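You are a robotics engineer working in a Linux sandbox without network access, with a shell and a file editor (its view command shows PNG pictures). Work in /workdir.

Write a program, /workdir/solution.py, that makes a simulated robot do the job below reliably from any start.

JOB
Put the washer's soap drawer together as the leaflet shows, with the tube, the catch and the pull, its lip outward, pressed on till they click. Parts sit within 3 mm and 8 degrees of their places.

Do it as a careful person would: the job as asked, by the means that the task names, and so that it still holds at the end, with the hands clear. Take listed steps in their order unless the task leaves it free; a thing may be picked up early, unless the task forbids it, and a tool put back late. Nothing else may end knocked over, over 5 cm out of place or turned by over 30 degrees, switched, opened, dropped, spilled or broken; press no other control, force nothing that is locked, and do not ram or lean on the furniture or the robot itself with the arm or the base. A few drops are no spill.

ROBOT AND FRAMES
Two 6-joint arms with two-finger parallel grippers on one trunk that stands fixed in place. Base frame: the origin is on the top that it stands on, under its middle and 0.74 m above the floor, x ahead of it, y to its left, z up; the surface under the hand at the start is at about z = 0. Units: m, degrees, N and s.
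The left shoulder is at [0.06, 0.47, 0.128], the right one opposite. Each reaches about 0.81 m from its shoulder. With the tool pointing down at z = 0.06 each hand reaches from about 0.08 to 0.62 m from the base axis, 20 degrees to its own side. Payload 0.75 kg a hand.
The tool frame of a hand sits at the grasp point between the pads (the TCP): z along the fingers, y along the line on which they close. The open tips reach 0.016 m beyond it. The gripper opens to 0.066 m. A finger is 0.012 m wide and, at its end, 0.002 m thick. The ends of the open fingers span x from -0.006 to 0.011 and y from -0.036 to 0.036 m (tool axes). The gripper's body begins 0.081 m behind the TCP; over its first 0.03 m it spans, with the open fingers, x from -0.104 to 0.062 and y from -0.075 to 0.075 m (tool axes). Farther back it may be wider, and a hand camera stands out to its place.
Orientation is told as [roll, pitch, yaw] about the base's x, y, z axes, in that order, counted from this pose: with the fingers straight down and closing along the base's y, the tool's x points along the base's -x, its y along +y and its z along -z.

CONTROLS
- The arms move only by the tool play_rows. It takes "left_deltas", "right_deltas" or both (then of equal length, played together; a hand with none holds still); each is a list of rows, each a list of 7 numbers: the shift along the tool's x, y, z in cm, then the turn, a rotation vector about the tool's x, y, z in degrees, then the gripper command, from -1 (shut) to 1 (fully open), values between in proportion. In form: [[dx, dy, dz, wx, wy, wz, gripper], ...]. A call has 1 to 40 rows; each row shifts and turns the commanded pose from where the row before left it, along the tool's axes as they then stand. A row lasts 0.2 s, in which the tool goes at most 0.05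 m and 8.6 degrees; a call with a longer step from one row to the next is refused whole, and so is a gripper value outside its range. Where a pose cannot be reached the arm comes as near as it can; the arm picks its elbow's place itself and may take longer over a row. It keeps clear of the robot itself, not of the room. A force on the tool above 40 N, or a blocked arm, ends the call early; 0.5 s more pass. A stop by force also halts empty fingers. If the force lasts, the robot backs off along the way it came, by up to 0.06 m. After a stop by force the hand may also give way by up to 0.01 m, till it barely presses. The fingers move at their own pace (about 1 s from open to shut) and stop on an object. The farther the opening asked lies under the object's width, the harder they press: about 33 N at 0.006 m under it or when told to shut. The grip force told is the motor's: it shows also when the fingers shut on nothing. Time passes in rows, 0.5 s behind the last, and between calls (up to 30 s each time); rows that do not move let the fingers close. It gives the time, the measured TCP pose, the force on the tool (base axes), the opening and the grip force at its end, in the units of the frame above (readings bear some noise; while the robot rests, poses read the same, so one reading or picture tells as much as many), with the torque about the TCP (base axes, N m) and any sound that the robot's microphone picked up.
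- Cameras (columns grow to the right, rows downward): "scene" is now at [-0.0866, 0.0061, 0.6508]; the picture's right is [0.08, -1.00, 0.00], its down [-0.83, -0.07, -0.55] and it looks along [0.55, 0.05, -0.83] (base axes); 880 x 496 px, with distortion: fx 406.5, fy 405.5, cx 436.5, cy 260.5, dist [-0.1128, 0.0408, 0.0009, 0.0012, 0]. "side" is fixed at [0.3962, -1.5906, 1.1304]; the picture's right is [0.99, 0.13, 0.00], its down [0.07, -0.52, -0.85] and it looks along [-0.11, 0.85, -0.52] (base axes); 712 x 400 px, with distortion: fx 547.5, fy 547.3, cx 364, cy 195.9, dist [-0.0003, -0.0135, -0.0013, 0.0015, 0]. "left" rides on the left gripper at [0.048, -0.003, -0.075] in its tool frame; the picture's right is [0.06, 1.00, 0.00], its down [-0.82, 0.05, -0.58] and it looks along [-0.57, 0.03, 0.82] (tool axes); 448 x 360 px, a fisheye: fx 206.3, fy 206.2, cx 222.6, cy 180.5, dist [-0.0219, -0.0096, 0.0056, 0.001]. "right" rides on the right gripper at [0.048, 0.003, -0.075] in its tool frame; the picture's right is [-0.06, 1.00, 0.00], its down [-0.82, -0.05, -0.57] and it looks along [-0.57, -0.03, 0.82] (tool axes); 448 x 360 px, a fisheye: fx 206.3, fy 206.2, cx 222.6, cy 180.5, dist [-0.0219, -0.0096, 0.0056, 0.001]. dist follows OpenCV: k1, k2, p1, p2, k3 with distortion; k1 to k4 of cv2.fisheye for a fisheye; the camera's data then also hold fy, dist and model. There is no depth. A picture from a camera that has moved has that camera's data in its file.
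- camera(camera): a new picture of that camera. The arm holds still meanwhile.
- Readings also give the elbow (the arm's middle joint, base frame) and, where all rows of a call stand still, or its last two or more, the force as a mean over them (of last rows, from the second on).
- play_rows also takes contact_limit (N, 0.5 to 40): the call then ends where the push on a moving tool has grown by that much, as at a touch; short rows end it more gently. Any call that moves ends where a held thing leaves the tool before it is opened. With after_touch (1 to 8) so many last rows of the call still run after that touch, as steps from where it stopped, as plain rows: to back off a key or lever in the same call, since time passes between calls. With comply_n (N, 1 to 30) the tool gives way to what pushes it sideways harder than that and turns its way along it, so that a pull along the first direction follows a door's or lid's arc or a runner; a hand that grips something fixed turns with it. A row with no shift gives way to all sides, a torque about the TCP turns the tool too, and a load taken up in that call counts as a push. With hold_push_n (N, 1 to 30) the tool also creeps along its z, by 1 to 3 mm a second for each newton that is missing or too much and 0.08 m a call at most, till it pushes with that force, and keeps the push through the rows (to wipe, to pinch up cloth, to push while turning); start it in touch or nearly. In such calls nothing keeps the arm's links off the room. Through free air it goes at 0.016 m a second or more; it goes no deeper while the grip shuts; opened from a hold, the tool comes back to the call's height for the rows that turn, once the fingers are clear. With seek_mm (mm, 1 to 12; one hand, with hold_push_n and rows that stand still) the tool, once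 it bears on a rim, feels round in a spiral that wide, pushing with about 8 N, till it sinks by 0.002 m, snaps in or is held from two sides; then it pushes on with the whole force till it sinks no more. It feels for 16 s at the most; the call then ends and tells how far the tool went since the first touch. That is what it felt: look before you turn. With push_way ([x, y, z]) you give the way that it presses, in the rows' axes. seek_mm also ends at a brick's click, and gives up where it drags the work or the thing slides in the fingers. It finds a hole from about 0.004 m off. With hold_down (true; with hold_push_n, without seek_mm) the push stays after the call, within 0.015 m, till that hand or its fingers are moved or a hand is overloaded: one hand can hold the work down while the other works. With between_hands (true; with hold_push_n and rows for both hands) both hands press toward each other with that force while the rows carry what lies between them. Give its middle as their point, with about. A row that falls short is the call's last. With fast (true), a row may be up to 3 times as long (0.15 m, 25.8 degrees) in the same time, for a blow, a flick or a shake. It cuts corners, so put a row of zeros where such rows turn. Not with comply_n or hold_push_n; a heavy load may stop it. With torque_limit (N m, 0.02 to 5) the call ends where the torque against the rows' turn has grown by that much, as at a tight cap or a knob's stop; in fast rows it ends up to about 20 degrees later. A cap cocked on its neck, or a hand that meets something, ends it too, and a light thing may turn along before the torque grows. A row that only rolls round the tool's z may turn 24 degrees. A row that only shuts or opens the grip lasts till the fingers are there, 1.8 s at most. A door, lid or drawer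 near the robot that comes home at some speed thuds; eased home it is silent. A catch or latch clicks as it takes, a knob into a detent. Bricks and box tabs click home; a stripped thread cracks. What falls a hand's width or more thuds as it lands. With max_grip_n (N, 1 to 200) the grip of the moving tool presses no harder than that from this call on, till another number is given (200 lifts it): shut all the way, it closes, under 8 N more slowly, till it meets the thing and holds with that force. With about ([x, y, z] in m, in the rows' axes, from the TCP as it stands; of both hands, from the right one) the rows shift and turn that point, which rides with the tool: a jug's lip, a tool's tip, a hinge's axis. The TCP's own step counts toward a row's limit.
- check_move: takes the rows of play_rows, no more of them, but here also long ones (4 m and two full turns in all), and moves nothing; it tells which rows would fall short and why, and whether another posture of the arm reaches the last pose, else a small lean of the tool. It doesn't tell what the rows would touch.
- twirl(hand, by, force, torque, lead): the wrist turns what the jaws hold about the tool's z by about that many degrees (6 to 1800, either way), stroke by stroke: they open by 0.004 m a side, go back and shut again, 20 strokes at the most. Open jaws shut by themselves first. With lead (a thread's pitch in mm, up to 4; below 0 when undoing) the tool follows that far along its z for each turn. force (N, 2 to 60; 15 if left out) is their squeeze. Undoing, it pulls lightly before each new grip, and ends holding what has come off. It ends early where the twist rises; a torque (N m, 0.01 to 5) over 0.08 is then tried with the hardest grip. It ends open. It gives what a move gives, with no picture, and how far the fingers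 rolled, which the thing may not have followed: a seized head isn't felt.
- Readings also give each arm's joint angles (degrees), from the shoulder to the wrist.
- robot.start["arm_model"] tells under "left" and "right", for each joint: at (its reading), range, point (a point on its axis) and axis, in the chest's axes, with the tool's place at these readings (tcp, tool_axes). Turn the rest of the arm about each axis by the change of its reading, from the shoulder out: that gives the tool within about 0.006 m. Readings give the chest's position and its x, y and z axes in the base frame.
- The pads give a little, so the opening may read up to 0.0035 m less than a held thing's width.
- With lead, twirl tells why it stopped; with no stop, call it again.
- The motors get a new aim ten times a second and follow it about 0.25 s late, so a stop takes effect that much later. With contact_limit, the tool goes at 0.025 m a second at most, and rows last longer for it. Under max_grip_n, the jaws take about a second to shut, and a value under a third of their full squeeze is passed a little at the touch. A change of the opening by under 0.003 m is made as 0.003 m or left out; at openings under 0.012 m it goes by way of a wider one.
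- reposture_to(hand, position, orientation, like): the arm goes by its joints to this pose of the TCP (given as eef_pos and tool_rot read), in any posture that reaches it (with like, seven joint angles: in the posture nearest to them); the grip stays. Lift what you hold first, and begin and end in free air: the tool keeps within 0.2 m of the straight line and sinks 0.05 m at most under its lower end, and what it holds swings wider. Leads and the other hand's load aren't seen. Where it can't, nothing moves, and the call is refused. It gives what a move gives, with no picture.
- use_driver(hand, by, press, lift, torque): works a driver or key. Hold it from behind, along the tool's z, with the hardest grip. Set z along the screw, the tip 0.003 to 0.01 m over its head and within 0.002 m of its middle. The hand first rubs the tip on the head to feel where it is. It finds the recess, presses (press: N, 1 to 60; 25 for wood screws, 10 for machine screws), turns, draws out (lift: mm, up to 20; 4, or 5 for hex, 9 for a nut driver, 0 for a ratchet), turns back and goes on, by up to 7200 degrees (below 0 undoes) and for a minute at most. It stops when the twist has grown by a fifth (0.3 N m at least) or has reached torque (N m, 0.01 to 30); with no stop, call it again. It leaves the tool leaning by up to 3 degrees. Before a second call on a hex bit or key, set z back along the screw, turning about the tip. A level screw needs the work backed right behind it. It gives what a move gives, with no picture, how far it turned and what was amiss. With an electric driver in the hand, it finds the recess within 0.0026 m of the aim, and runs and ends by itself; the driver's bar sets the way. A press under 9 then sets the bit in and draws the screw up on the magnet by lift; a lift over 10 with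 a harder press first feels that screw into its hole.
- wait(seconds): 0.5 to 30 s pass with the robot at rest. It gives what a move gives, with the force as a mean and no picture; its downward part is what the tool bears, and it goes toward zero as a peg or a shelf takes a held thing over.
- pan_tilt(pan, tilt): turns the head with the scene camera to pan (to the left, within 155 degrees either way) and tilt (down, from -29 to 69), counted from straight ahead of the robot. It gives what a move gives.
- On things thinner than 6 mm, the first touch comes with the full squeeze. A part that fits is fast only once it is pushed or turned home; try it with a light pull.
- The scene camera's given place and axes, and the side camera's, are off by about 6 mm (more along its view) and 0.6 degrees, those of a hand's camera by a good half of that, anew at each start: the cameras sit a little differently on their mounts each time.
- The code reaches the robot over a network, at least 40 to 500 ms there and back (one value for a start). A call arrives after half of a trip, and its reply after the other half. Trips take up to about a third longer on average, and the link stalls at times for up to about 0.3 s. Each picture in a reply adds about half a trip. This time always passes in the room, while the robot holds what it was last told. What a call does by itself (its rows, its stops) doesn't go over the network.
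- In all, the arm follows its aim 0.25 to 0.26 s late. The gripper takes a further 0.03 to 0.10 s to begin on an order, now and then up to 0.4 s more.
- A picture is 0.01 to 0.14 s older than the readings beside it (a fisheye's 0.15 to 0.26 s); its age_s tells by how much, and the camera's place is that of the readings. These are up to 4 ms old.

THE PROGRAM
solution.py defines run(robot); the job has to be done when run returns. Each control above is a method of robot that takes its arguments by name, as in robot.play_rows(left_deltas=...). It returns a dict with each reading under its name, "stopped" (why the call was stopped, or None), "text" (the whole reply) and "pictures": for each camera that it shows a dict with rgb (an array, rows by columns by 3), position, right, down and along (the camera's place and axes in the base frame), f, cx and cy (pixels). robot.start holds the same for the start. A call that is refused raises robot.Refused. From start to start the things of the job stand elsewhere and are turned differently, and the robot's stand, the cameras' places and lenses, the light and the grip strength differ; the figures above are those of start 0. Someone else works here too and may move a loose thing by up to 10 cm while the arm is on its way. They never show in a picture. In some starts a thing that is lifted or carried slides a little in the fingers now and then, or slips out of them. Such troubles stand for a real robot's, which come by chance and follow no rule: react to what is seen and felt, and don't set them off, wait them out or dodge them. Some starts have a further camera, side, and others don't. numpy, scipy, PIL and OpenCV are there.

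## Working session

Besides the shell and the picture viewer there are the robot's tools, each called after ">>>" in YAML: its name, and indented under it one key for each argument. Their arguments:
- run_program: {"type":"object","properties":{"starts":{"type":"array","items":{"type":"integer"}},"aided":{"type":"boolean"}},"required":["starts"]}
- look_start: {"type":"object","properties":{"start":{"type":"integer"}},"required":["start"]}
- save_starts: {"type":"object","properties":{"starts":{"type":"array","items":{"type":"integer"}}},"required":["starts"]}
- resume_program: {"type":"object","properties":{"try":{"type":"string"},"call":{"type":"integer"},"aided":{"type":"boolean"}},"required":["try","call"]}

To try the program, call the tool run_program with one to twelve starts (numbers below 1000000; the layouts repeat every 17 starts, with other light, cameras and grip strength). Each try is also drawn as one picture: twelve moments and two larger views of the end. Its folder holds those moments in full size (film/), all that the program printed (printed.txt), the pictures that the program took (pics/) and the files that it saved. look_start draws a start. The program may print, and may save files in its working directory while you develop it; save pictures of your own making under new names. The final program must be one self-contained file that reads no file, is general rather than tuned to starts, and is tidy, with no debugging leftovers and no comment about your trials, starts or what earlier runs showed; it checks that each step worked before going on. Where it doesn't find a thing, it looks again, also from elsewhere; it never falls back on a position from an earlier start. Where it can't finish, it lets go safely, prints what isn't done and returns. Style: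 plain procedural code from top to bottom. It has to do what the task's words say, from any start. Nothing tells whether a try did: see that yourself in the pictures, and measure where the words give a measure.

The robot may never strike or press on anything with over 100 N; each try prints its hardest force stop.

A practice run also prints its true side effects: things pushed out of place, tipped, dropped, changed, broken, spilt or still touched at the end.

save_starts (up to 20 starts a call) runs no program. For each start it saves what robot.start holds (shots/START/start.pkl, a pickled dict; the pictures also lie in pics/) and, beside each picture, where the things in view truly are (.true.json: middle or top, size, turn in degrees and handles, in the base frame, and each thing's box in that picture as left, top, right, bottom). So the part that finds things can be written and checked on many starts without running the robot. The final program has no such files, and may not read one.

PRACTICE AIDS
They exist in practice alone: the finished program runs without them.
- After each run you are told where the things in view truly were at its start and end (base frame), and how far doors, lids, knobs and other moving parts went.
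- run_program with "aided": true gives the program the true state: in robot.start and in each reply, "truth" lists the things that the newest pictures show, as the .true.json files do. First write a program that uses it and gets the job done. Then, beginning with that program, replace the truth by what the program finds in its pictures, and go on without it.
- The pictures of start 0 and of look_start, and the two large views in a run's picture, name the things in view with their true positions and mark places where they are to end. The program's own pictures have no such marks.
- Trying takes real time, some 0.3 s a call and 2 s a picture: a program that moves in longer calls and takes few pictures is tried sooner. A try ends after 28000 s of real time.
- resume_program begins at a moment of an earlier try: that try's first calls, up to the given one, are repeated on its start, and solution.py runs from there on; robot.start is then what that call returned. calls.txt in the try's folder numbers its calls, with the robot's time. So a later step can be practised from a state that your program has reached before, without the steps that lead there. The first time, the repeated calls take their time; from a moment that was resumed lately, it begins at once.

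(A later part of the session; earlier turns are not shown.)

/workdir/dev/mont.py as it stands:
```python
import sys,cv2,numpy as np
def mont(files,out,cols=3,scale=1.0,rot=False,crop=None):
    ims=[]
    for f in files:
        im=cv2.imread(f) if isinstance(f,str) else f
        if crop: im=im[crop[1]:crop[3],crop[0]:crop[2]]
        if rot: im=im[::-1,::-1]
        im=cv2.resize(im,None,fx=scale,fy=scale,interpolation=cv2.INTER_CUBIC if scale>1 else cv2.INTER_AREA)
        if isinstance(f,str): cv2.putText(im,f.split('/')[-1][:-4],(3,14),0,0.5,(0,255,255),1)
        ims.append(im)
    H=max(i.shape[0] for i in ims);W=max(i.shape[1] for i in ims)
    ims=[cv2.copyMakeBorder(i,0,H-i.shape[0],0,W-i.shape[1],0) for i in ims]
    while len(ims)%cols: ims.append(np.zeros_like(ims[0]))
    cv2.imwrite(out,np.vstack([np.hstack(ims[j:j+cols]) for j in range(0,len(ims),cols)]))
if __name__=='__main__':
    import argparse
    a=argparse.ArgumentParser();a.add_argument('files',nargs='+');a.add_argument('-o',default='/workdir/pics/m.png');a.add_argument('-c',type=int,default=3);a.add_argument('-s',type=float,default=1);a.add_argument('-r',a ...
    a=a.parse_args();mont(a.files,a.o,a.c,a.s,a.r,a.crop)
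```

View /workdir/pics/m.png

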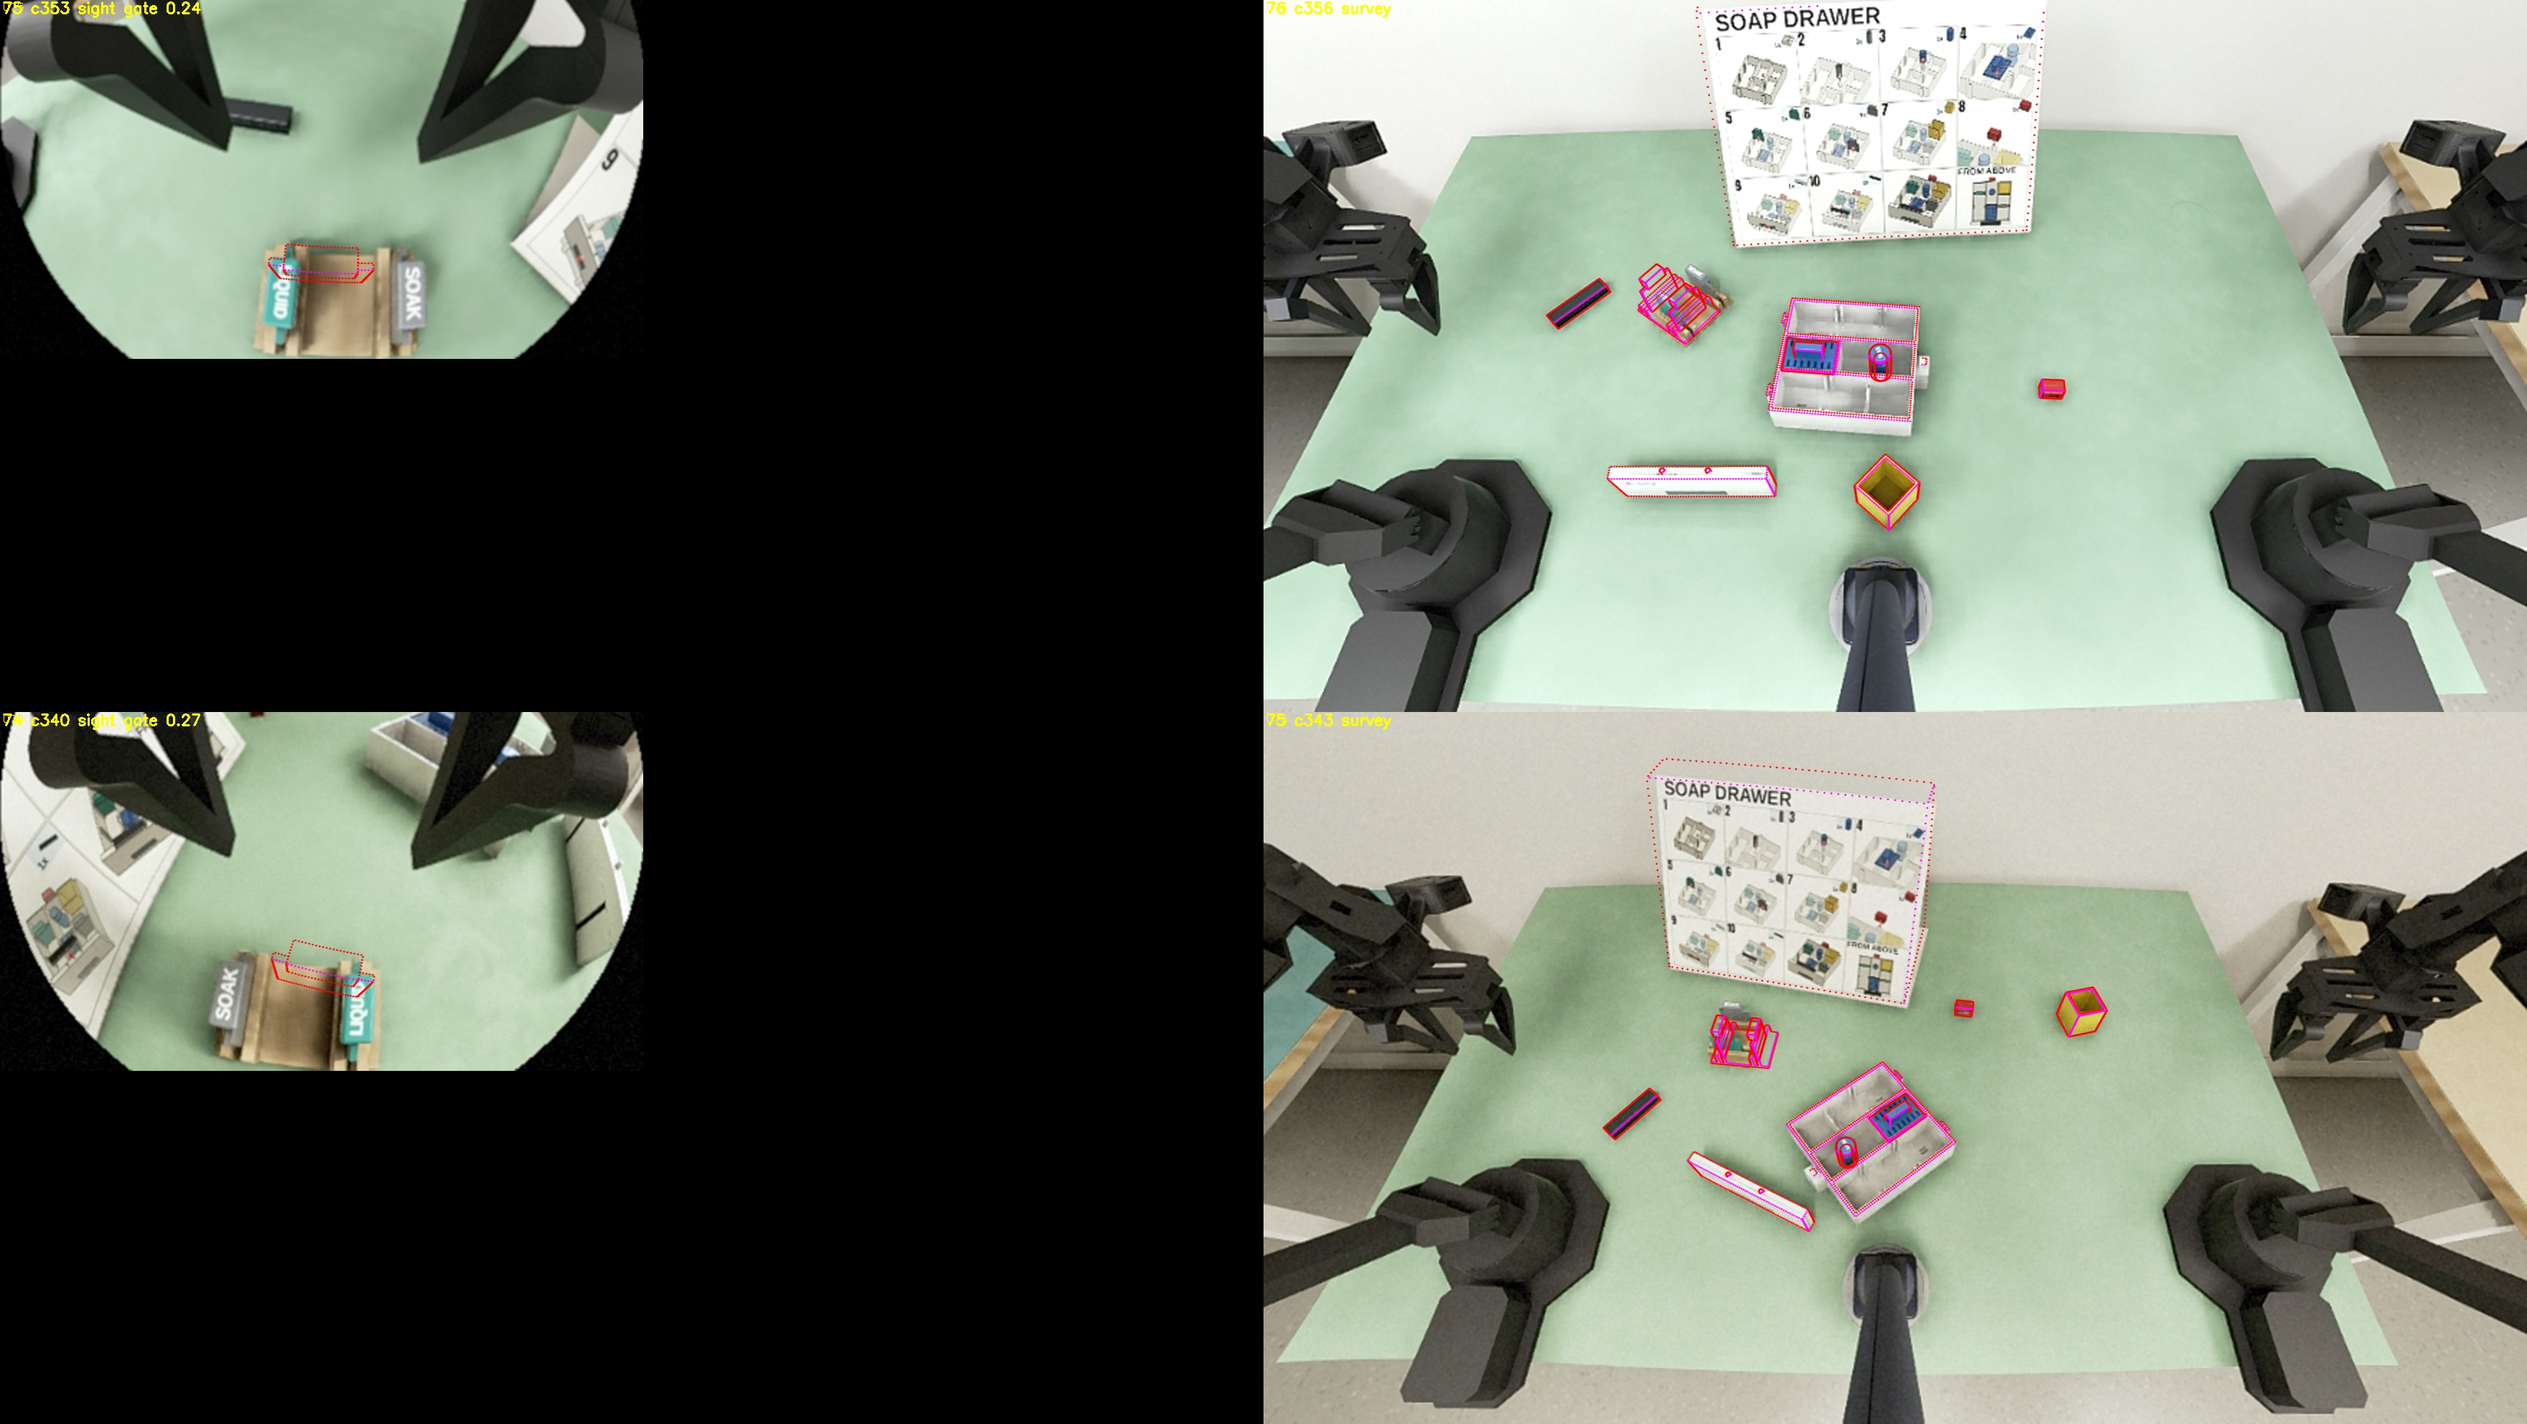

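```bash
cd /workdir; for r in 024_start55 024_start58 023_start42; do echo "== $r"; grep -B7 -A3 -E "SETBACK.*left the tool" runs/$r/notes.txt | sed 's/  */ /g' | cut -c1-220; grep AFTER runs/$r/notes.txt; done; grep -l "left the tool" runs/*/notes.txt; grep -c "HOLD CHANGED" runs/02[2-4]*/notes.txt
```

```text
== 024_start55
[553 976s] REPLY play_rows ['stops so far: 1, the hardest at 42 N']
[554 978s] REPLY play_rows ['stops so far: 1, the hardest at 42 N']
[555 979s] REPLY play_rows ['stops so far: 1, the hardest at 42 N']
[555 979s] settle [-0.8 1. -7.6] [-0.9 0.1 -5.4] [ 0. -0.1 -2.4] [ 0.3 0. -0.3]
[556 980s] REPLY play_rows ['stops so far: 1, the hardest at 42 N']
[556 980s] gripped front 12.60 13.80 [-0.67 0.29 -0.1 -0.14 -0.17 -0.44]
[557 982s] REPLY play_rows ['stops so far: 1, the hardest at 42 N', 'stopped in row 6 (left hand): the held thing left the tool; the commanded pose is now the measured one']
[557 982s] SETBACK stopped in row 6 (left hand): the held thing left the tool; the commanded pose is now the measured one
[557 982s] CHECKPOINT 557 front
[557 982s] LOAD front 0.00 0.01 [0.19 0.25 0.03]
[558 983s] REPLY play_rows ['stops so far: 1, the hardest at 42 N']
[4 8s] AFTER TRUE [166.11 -15.39] z[0.0, 0.015] tilt 90 yaw 101.0 body [0.188, -0.068] -61.0
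[54 120s] AFTER TRUE [166.11 -15.39] z[0.0, 0.015] tilt 90 yaw 101.0 body [0.188, -0.068] -61.0
[101 216s] AFTER TRUE [166.11 -15.39] z[0.0, 0.015] tilt 90 yaw 101.0 body [0.188, -0.068] -61.0
[110 241s] AFTER TRUE [147.59  54.33] z[-0.001, 0.018] tilt 90 yaw 191.0 body [0.188, -0.068] -61.0
[579 1021s] AFTER TRUE [-236.05  -80.34] z[0.0, 0.063] tilt 0 yaw 19.0 body [0.202, 0.003] -105.0
== 024_start58
[519 1007s] locate catch [-0.03 -0.11 -0.36] [ 395.91 -324.63 6.86] -129.99 [0.75 0.96 0.93 0.87] 1.00
[519 1007s] shown 108 sight catch 0.90
[521 1011s] run up [-0.12 0.19 -0.28 0.67 0.72 -0.71]
[522 1014s] run up [-0.09 0.01 0.03 0.12 -0.02 -0.1 ]
[525 1017s] settle [-3.4 0.9 -7.8] [-1.1 0.4 -4.7] [-0.9 0. -2.3] [-0.2 -0. -0.5]
[526 1018s] gripped catch 25.20 25.80 [-1.04 -0.2 -0.24 0.48 -0.05 0.37]
[527 1020s] REPLY play_rows ['stopped in row 6 (right hand): the held thing left the tool; the commanded pose is now the measured one']
[527 1020s] SETBACK stopped in row 6 (right hand): the held thing left the tool; the commanded pose is now the measured one
[527 1020s] CHECKPOINT 527 catch
[527 1020s] LOAD catch 0.00 0.03 [ 0.4 -0.32 0.04]
[529 1023s] travel right [ 200. -440. 240.] room 30.00 20.00 0 19
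[4 8s] AFTER TRUE [-166.31 -120.49] z[0.0, 0.015] tilt 90 yaw 73.0 body [0.3, 0.062] 63.0
[191 421s] AFTER TRUE [-84.04 112.7 ] z[0.0, 0.044] tilt 0 yaw -132.0 body [0.229, 0.032] 80.0
[549 1069s] AFTER TRUE [-325.24 -144.57] z[0.0, 0.015] tilt 90 yaw -225.0 body [0.216, -0.009] 95.0
== 023_start42
runs/020_start5/notes.txt
runs/023_start42/notes.txt
runs/024_start55/notes.txt
runs/024_start58/notes.txt
runs/022_start18/notes.txt:3
runs/022_start19/notes.txt:0
runs/022_start20/notes.txt:2
runs/022_start24/notes.txt:1
runs/023_start19/notes.txt:1
runs/023_start34/notes.txt:0
runs/023_start38/notes.txt:1
runs/023_start39/notes.txt:1
runs/023_start40/notes.txt:0
runs/023_start42/notes.txt:2
runs/024_start51/notes.txt:1
runs/024_start53/notes.txt:4
runs/024_start55/notes.txt:3
runs/024_start56/notes.txt:3
runs/024_start57/notes.txt:1
runs/024_start58/notes.txt:1
runs/024_start59/notes.txt:0
runs/024_start60/notes.txt:3
runs/024_start61/notes.txt:5
runs/024_start62/notes.txt:5
runs/024_start63/notes.txt:0
runs/024_start64/notes.txt:1
```

```bash
cd /workdir; for r in 024_start55 024_start59; do echo "== $r"; grep -B22 -A3 -E "SETBACK.*force on" runs/$r/notes.txt | sed 's/  */ /g' | cut -c1-220; done;  grep -B14 -E "SETBACK.*disagree" runs/024_start55/notes.txt | sed 's/  */ /g' | cut -c1-220
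```

```text
== 024_start55
[79 173s] scan tube 0.88
[79 173s] shown 28 survey
[79 173s] travel right [ 257.19 -238.84 94.64] room 30.00 20.00 0 11
[81 182s] locate tube [-2.98 4.76 0.04] [ 242.35 -240.95 7.53] 127.70 [0.58 0.58] 0.69
[81 182s] locate tube [2.36 0.11 0.03] [ 247.7 -245.6 7.52] 131.10 [0.08 0.67] 0.55
[81 182s] shown 29 sight tube 0.60
[81 182s] locate tube [11.87 14.87 -7.5 ] [ 257.2 -230.84 -0.01] -10.93 [0.41 0.36] 0.52
[81 182s] locate tube [14.12 9.98 -7.52] [ 259.46 -235.72 -0.02] -10.54 [0.05 0.5 ] 0.57
[81 182s] shown 30 sight tube 0.41
[81 182s] CHECKPOINT 81 tube
[81 182s] MOVE tube right 1.78 [ 0.25 -0.22 0. ] [47.98 44.05 83.54 4.89 91.51 10.44] [ 34.01 38.55 95.11 30.73 86.85 -147.24]
[81 182s] travel right [ 258.99 -227. 94.94] room 30.00 20.00 0 16
[83 188s] locate tube [-0.11 -0.65 -0.01] [ 242.24 -241.6 7.53] 130.38 [0.38 0.58] 0.94
[83 188s] locate tube [ 2.69 -3.88 0.02] [ 245.05 -244.83 7.55] 128.64 [0.1 0.81] 0.73
[83 188s] shown 31 sight tube 0.57
[83 188s] travel right [ 269.53 -218.4 48.8 ] room 17.89 15.89 0 18
[85 193s] locate tube [-2.06 1. -4.65] [ 240.19 -240.6 2.87] 130.06 [0.35 0.55 0.67 0.61] 0.88
[85 193s] locate tube [ 2.02 -2.73 -1.11] [ 244.26 -244.33 6.42] 127.60 [0.11 0.8 0.12 0.7 ] 0.74
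[85 193s] shown 32 sight tube 0.61
[87 197s] run up [ 0.02 -0.33 0.27 -0.07 -0.22 -0.02]
[88 199s] run up [-0.06 0. -0.02 0.07 0.11 -0.22]
[96 208s] REPLY play_rows ['stops so far: 1, the hardest at 42 N', 'stopped in row 2 (right hand): the force on the tool passed its limit at 42 N (the readings are from after the stop); the commanded pose is now the meas
[96 208s] SETBACK stopped in row 2 (right hand): the force on the tool passed its limit at 42 N (the readings are from after the stop); the commanded pose is now the measured one
[96 208s] CHECKPOINT 96 tube
[97 209s] REPLY play_rows ['stops so far: 1, the hardest at 42 N']
[98 211s] REPLY play_rows ['stops so far: 1, the hardest at 42 N']
== 024_start59
[75 159s] lower [ 0.26 0.22 -7.28] 1.14 [0.8 0.1 1.5]
[76 160s] lower [ 0.73 -0.01 -3.12] 0.00 [-0.6 -0.2 0.4]
[77 161s] lower [ 0.37 0.52 -2.1 ] 1.98 [-1.6 -1.3 7. ]
[78 162s] lower [ 0.44 0.45 -2.12] 4.10 [-3.5 -2. 11.8]
[78 162s] put down [-0.65 -0.4 0.15 -0.77 0.05 -0.06]
[80 165s] CHECKPOINT 80 tube
[80 165s] travel right [ 279.18 -185.54 31.49] room 15.49 13.49 0.10 20
[82 170s] END tube 0.92 0.91 TRUE [-199.86 -74.75] z[0.0, 0.04] tilt 180 yaw 62.0 body [0.259, -0.006] 67.0
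[82 170s] VERDICT tube 1.00
[82 170s] CHECKPOINT 82 tube
[82 170s] MOVE tube right 1.13 [ 0.27 -0.22 0.01] [ 75.75 34.28 100.37 -37.96 79.66 -35.74] [ 36.84 41.17 89.27 22.88 89.54 -152.68]
[82 170s] travel right [ 250.81 -223.66 101.52] room 22.57 16.53 0 5
[84 173s] locate tube [ 0.51 -0.51 -0.05] [ 249.77 -222.73 39.65] -142.05 [0.75 0.51] 0.75
[84 173s] locate tube [ 0.56 -0.43 -0.05] [ 249.82 -222.66 39.65] -142.11 [0.75 0.5 ] 0.70
[84 173s] shown 26 sight tube 0.65
[84 173s] travel right [ 241.85 -212.61 64.86] room 21.38 19.38 0.10 20
[86 179s] locate tube [ 0.53 0.41 -0.74] [ 250.3 -222.32 38.91] -151.41 [0.77 0.52 0.54 0.41] 0.60
[86 179s] locate tube [ 0.47 0.37 -0.78] [ 250.24 -222.36 38.87] -151.54 [0.76 0.51 0.52 0.41] 0.61
[86 179s] shown 27 sight tube 0.57
[88 183s] run up [ 0.02 0.69 0.21 0.77 -0.94 0.4 ]
[89 185s] run up [-0.24 1.49 0.82 1.63 -2.17 0.53]
[90 186s] REPLY play_rows ['stops so far: 1, the hardest at 45 N', 'stopped in row 2 (right hand): the force on the tool passed its limit at 45 N (the readings are from after the stop); the commanded pose is now the meas
[90 186s] SETBACK stopped in row 2 (right hand): the force on the tool passed its limit at 45 N (the readings are from after the stop); the commanded pose is now the measured one
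[90 186s] CHECKPOINT 90 tube
[91 187s] REPLY play_rows ['stops so far: 1, the hardest at 45 N']
[92 189s] REPLY play_rows ['stops so far: 1, the hardest at 45 N']
[45 98s] shown 15 cal 0.74
[45 98s] calibration right [-0.35 0.76 -1.38 1.6 1.33 -2.68 0.5 0.57 -2.62 -0.27 -0.23 -0.05 6.4 -7.59 2.19 0.31] [2.92 2.79 3.07 3.26 5.87]
[45 98s] travel right [180.15 -47.6 144.55] room 30.00 20.00 0 18
[47 104s] body fits [0.93 0.93]
[47 104s] shown 16 cal 0.93
[47 104s] calibration right [-0.29 0.47 -0.95 1.44 1.06 -2.36 0.32 0.26 -2.57 -0.16 -0.06 -0.04 6.44 -6.22 2.35 0.12] [2.69 2.86 2.97 3.47 6.53 1.85]
[47 104s] travel right [185.87 -72.28 147.88] room 30.00 20.00 0 12
[49 108s] body fits [0.89 0.88]
[49 108s] shown 17 cal 0.89
[49 108s] calibration right [-0.29 0.51 -0.97 1.42 1.08 -2.38 0.31 0.2 -2.58 -0.21 -0.06 -0.04 6.31 -6.19 2.51 0.16] [2.72 2.64 2.82 3.73 6.47 2.08 1.06]
[49 108s] travel right [ 225.92 -106.7 139.6 ] room 30.00 20.00 0 11
[51 112s] body fits [0.29 0.64]
[51 112s] shown 18 cal 0.64
[51 112s] calibration right [-0.23 0.59 -1.06 1.46 1.23 -2. 0.65 0.12 -2.68 -0.24 -0.21 -0.04 6.99 -6.04 2.44 -0.16] [3. 2.72 2.84 3.41 7.18 2.65 1.56 4.25]
[51 112s] SETBACK the sightings of the body disagree
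```

```bash
cd /workdir; sed -n '/CHECKPOINT.*catch/,$p' runs/024_start56/notes.txt | grep -vE "travel" | sed 's/  */ /g' | cut -c1-240 | head -90
```

```text
[407 698s] CHECKPOINT 407 catch
[410 709s] locate catch [-3.72 2.8 -0.05] [ 22.87 -287.42 7.25] 111.38 [0.78 0.97] 1.00
[410 709s] locate catch [-3.72 2.8 -0.05] [ 22.87 -287.42 7.25] 111.38 [0.78 0.97] 1.00
[410 709s] shown 88 sight catch 0.90
[410 709s] locate catch [ 4.48 2.23 -7.27] [ 31.07 -287.99 0.03] 113.06 [0.37 0.7 ] 0.61
[410 709s] locate catch [ 6.34 3.13 -7.27] [ 32.93 -287.09 0.03] 122.76 [0.39 0.7 ] 0.56
[410 709s] shown 89 sight catch 0.55
[410 709s] CHECKPOINT 410 catch
[410 709s] MOVE catch right 1.23 [ 0.19 -0.2 0.02] [140.06 10.92 142.17 -39.81 63.1 150.47] [43.53 38.69 94.01 27.93 88.03 21.01]
[412 741s] locate catch [-0.1 0.29 -0.02] [ 22.77 -287.14 7.23] 111.16 [0.72 0.97] 1.00
[412 741s] locate catch [-0.1 0.28 -0.02] [ 22.77 -287.14 7.23] 111.17 [0.72 0.97] 1.00
[412 741s] shown 90 sight catch 0.88
[413 748s] REPLY play_rows ["right hand out of reach, approached as far as the arm can: row 30 (row 30: the arm would meet the robot's body; short by 0.014 m and 0.0 degrees)"]
[414 748s] locate catch [-0.08 0.39 -0.41] [ 22.69 -286.75 6.82] 110.69 [0.73 0.97 0.85 0.94] 1.00
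[414 748s] locate catch [-0.08 0.4 -0.42] [ 22.69 -286.74 6.81] 110.71 [0.73 0.97 0.85 0.94] 1.00
[414 748s] shown 91 sight catch 0.90
[416 750s] REPLY play_rows ["right hand out of reach, approached as far as the arm can: row 1 (row 1: the arm would meet the robot's body; short by 0.018 m and 1.0 degrees)"]
[416 750s] run up [ 0.26 10.11 2.15 -2.61 -9.88 8.99]
[417 751s] REPLY play_rows ["right hand out of reach, approached as far as the arm can: row 1 (row 1: the arm would meet the robot's body; short by 0.044 m and 3.0 degrees)"]
[417 751s] run up [ 0.34 12.24 2.7 -3.53 -11.86 11.09]
[425 760s] settle [ 2.9 3.3 -60.1] [ 2.9 3.3 -59.2] [ 3. 3.2 -59.1] [ 3. 3.2 -59. ] [ 3.2 3.3 -59. ] [ 3.2 3.3 -59. ] [ 3.2 3.3 -58.9] [ 3.4 3.3 -58.9] [ 3.4 3.3 -58.8]
[426 760s] REPLY play_rows ["right hand out of reach, approached as far as the arm can: row 1 (row 1: the arm would meet the robot's body; short by 0.038 m and 5.0 degrees)"]
[426 760s] run up [ 0.36 12.07 2.51 -3.5 -11.62 11.04]
[434 769s] settle [ 3.5 3.3 -58.8] [ 3.5 3.3 -58.8] [ 3.7 3.1 -58.7] [ 3.7 3.1 -58.7] [ 3.8 3.1 -58.7] [ 3.9 3.1 -58.7] [ 3.9 3.1 -58.6] [ 4. 3.1 -58.6] [ 4. 3. -58.6]
[435 770s] REPLY play_rows ["right hand out of reach, approached as far as the arm can: row 1 (row 1: the arm would meet the robot's body; short by 0.045 m and 7.0 degrees)"]
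[435 770s] run up [ 0.28 12. 2.45 -3.54 -11.68 10.9 ]
[443 778s] settle [ 4. 3. -58.6] [ 4.1 3.1 -58.5] [ 4.1 3.1 -58.5] [ 4.1 3.1 -58.5] [ 4.2 3.1 -58.5] [ 4.2 3.1 -58.5] [ 4.2 3.1 -58.5] [ 4.2 3.1 -58.4] [ 4.2 3.1 -58.4]
[443 778s] gripped catch 39.60 25.80 [45.21 3.04 37.07 -0.59 0.82 0.45]
[443 778s] SETBACK the fingers missed the catch
[443 778s] CHECKPOINT 443 catch
[446 785s] scan body 0.00
[446 785s] scan holder 0.89
[446 785s] scan front 0.97
[446 785s] scan catch 0.68
[446 785s] scan pull 0.92
[446 785s] shown 92 survey
[448 795s] scan body 0.26
[448 795s] shown 93 survey
[450 797s] scan body 0.29
[450 797s] shown 94 survey
[453 803s] scan body 0.00
[453 803s] shown 95 survey
[456 808s] scan body 0.00
[456 808s] shown 96 survey
[459 813s] scan body 0.10
[459 813s] shown 97 survey
[462 820s] scan body 0.00
[462 820s] shown 98 survey
[464 823s] scan body 0.00
[464 823s] shown 99 survey
[466 827s] scan body 0.00
[466 827s] shown 100 survey
[466 827s] AFTER TRUE [-246.87 127.34] z[0.0, 0.015] tilt 90 yaw -160.0 body [0.154, -0.038] 92.0
[468 830s] locate catch [-3.55 1.92 -0.05] [ 22.77 -287.83 7.25] 111.02 [0.69 0.98] 1.00
[468 830s] locate catch [-3.55 1.91 -0.05] [ 22.76 -287.84 7.25] 111.06 [0.69 0.98] 1.00
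[468 830s] shown 101 sight catch 0.87
[468 830s] locate catch [ 7.57 6.09 -7.29] [ 33.88 -283.66 0.01] 111.30 [0.35 0.7 ] 0.49
[468 830s] locate catch [ 6.22 3.5 -7.29] [ 32.53 -286.26 0.01] 122.94 [0.37 0.79] 0.60
[468 830s] shown 102 sight catch 0.59
[468 830s] CHECKPOINT 468 catch
[468 830s] MOVE catch right 1.69 [ 0.07 -0.18 0. ] [ 61.83 16.97 129.51 31.84 69.02 19.81] [112.46 30.38 112.49 -36.97 76.32 145.52]
[470 862s] locate catch [ 0.22 0.31 -0.05] [ 22.98 -287.53 7.2 ] 110.70 [0.68 0.98] 1.00
[470 862s] locate catch [ 0.21 0.3 -0.05] [ 22.97 -287.54 7.2 ] 110.75 [0.68 0.98] 1.00
[470 862s] shown 103 sight catch 0.86
[472 868s] locate catch [-8.89 -3.1 -1.02] [ 14.1 -290.63 6.17] 111.28 [0.11 0.57 0. 0. ] 0.77
[472 868s] locate catch [-8.92 -9.44 -0.02] [ 14.06 -296.97 7.17] 111.60 [-0.01 0.39 0. 0. ] 0.44
[472 868s] shown 104 sight catch 0.29
[472 868s] SETBACK the catch is not where it was
[472 868s] CHECKPOINT 472 catch
[477 876s] scan body 0.00
[477 876s] scan holder 0.88
[477 876s] scan front 0.97
[477 876s] scan catch 0.44
[477 876s] scan pull 0.92
[477 876s] shown 105 survey
[479 884s] scan body 0.27
[479 884s] shown 106 survey
[481 886s] scan body 0.29
[481 886s] shown 107 survey
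[484 891s] scan body 0.00
[484 891s] shown 108 survey
[487 896s] scan body 0.00
[487 896s] shown 109 survey
[490 901s] scan body 0.14
[490 901s] shown 110 survey
[493 907s] scan body 0.00
[493 907s] shown 111 survey
[495 910s] scan body 0.00
[495 910s] shown 112 survey
[497 914s] scan body 0.00
```

```bash
cd /workdir; for r in 020_start5 023_start42; do echo "== $r"; grep -B6 -A6 -E "left the tool" runs/$r/notes.txt | sed 's/  */ /g' | cut -c1-220|head -30; grep AFTER runs/$r/notes.txt; done; python dev/mont.py runs/024_start55/shown/0{29,31,32,15}.jpg runs/024_start59/shown/0{26,27}.jpg runs/024_start56/shown/{091,103,104}.jpg -c 3 -s 0.6
```

```text
== 020_start5
[163 277s] travel left [142.44 -32.09 146.1 ] room 20.79 18.73 0.24 40
[166 287s] shown 43 hold front 0.87
[166 287s] hold front [ 0.96 -0.03 -1.38 -0.11 0.5 -0.04] 12.60 0.87
[166 287s] shown 44 body 1.00
[166 287s] body False [-0.17 0.33 0.07 -0.02 0.2 0.51] 1.00
[166 287s] travel left [243.64 -29.39 134.43] room 21.44 19.56 0.18 56
[169 303s] REPLY play_rows ['stopped in row 7 (left hand): the held thing left the tool; the commanded pose is now the measured one'] ['stopped', 'text', 'clock', 'stopped in row 7 (left hand)', 'truth', 'pictures']
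[169 303s] Traceback (most recent call last):
 File "solution.py", line 1340, in run
 try: _run(_Proxy(robot))
 ~~~~^^^^^^^^^^^^^^^
 File "solution.py", line 1289, in run
 put_in(plan.arm, name, plan.angle)
--
 follow(arm, [goal - swing * share for share in (1.1, 1, 0.8, 0.6, 0.4, 0.2, 0)], 1)
 ~~~~~~^^^^^^^^^^^^^^^^^^^^^^^^^^^^^^^^^^^^^^^^^^^^^^^^^^^^^^^^^^^^^^^^^^^^^^^^^^^^^
 File "solution.py", line 537, in follow
 return play(arm, commands + commands[-1:] * rest)
 File "solution.py", line 524, in play
 raise Setback(reply['stopped'])
<run_path>.Setback: stopped in row 7 (left hand): the held thing left the tool; the commanded pose is now the measured one

== 023_start42
[130 236s] shown 28 hold tube 0.89
[130 236s] hold tube [-0.37 -0.08 -0.07 -0.03 -1.17 -0.07] 14.50 0.89 0.53
[130 236s] travel right [ 263.71 -222.32 72.4 ] room 26.06 18.10 0.10 20
[132 242s] shown 29 hold tube 1.00
[132 242s] hold tube [0.49 0. 0.12 0.43 0.54 0.05] 14.50 1.00 0.74
[133 244s] run up [-0.07 -0.23 0.09 -0.03 -0.17 0.02]
[134 246s] REPLY play_rows ['stopped in row 4 (right hand): the held thing left the tool; the commanded pose is now the measured one']
[134 246s] Traceback (most recent call last):
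 File "solution.py", line 1852, in run
 try: _run(_Proxy(robot))
 ~~~~^^^^^^^^^^^^^^^
 File "<string>", line 16, in run
 File "solution.py", line 1526, in move_part
--
 ~~~~~~^^^^^^^^^^^^^^^^^^^^^^^^^^^^^^^^^^^^^^^^^^^^^^^^^^^^^^^^^^^^^^^^^^^^^^^^^^^^^
 File "solution.py", line 559, in follow
 play(arm, commands + commands[-1:] * rest)
 ~~~~^^^^^^^^^^^^^^^^^^^^^^^^^^^^^^^^^^^^^^
 File "solution.py", line 547, in play
 raise Setback(reply['stopped'])
<run_path>.Setback: stopped in row 4 (right hand): the held thing left the tool; the commanded pose is now the measured one
```

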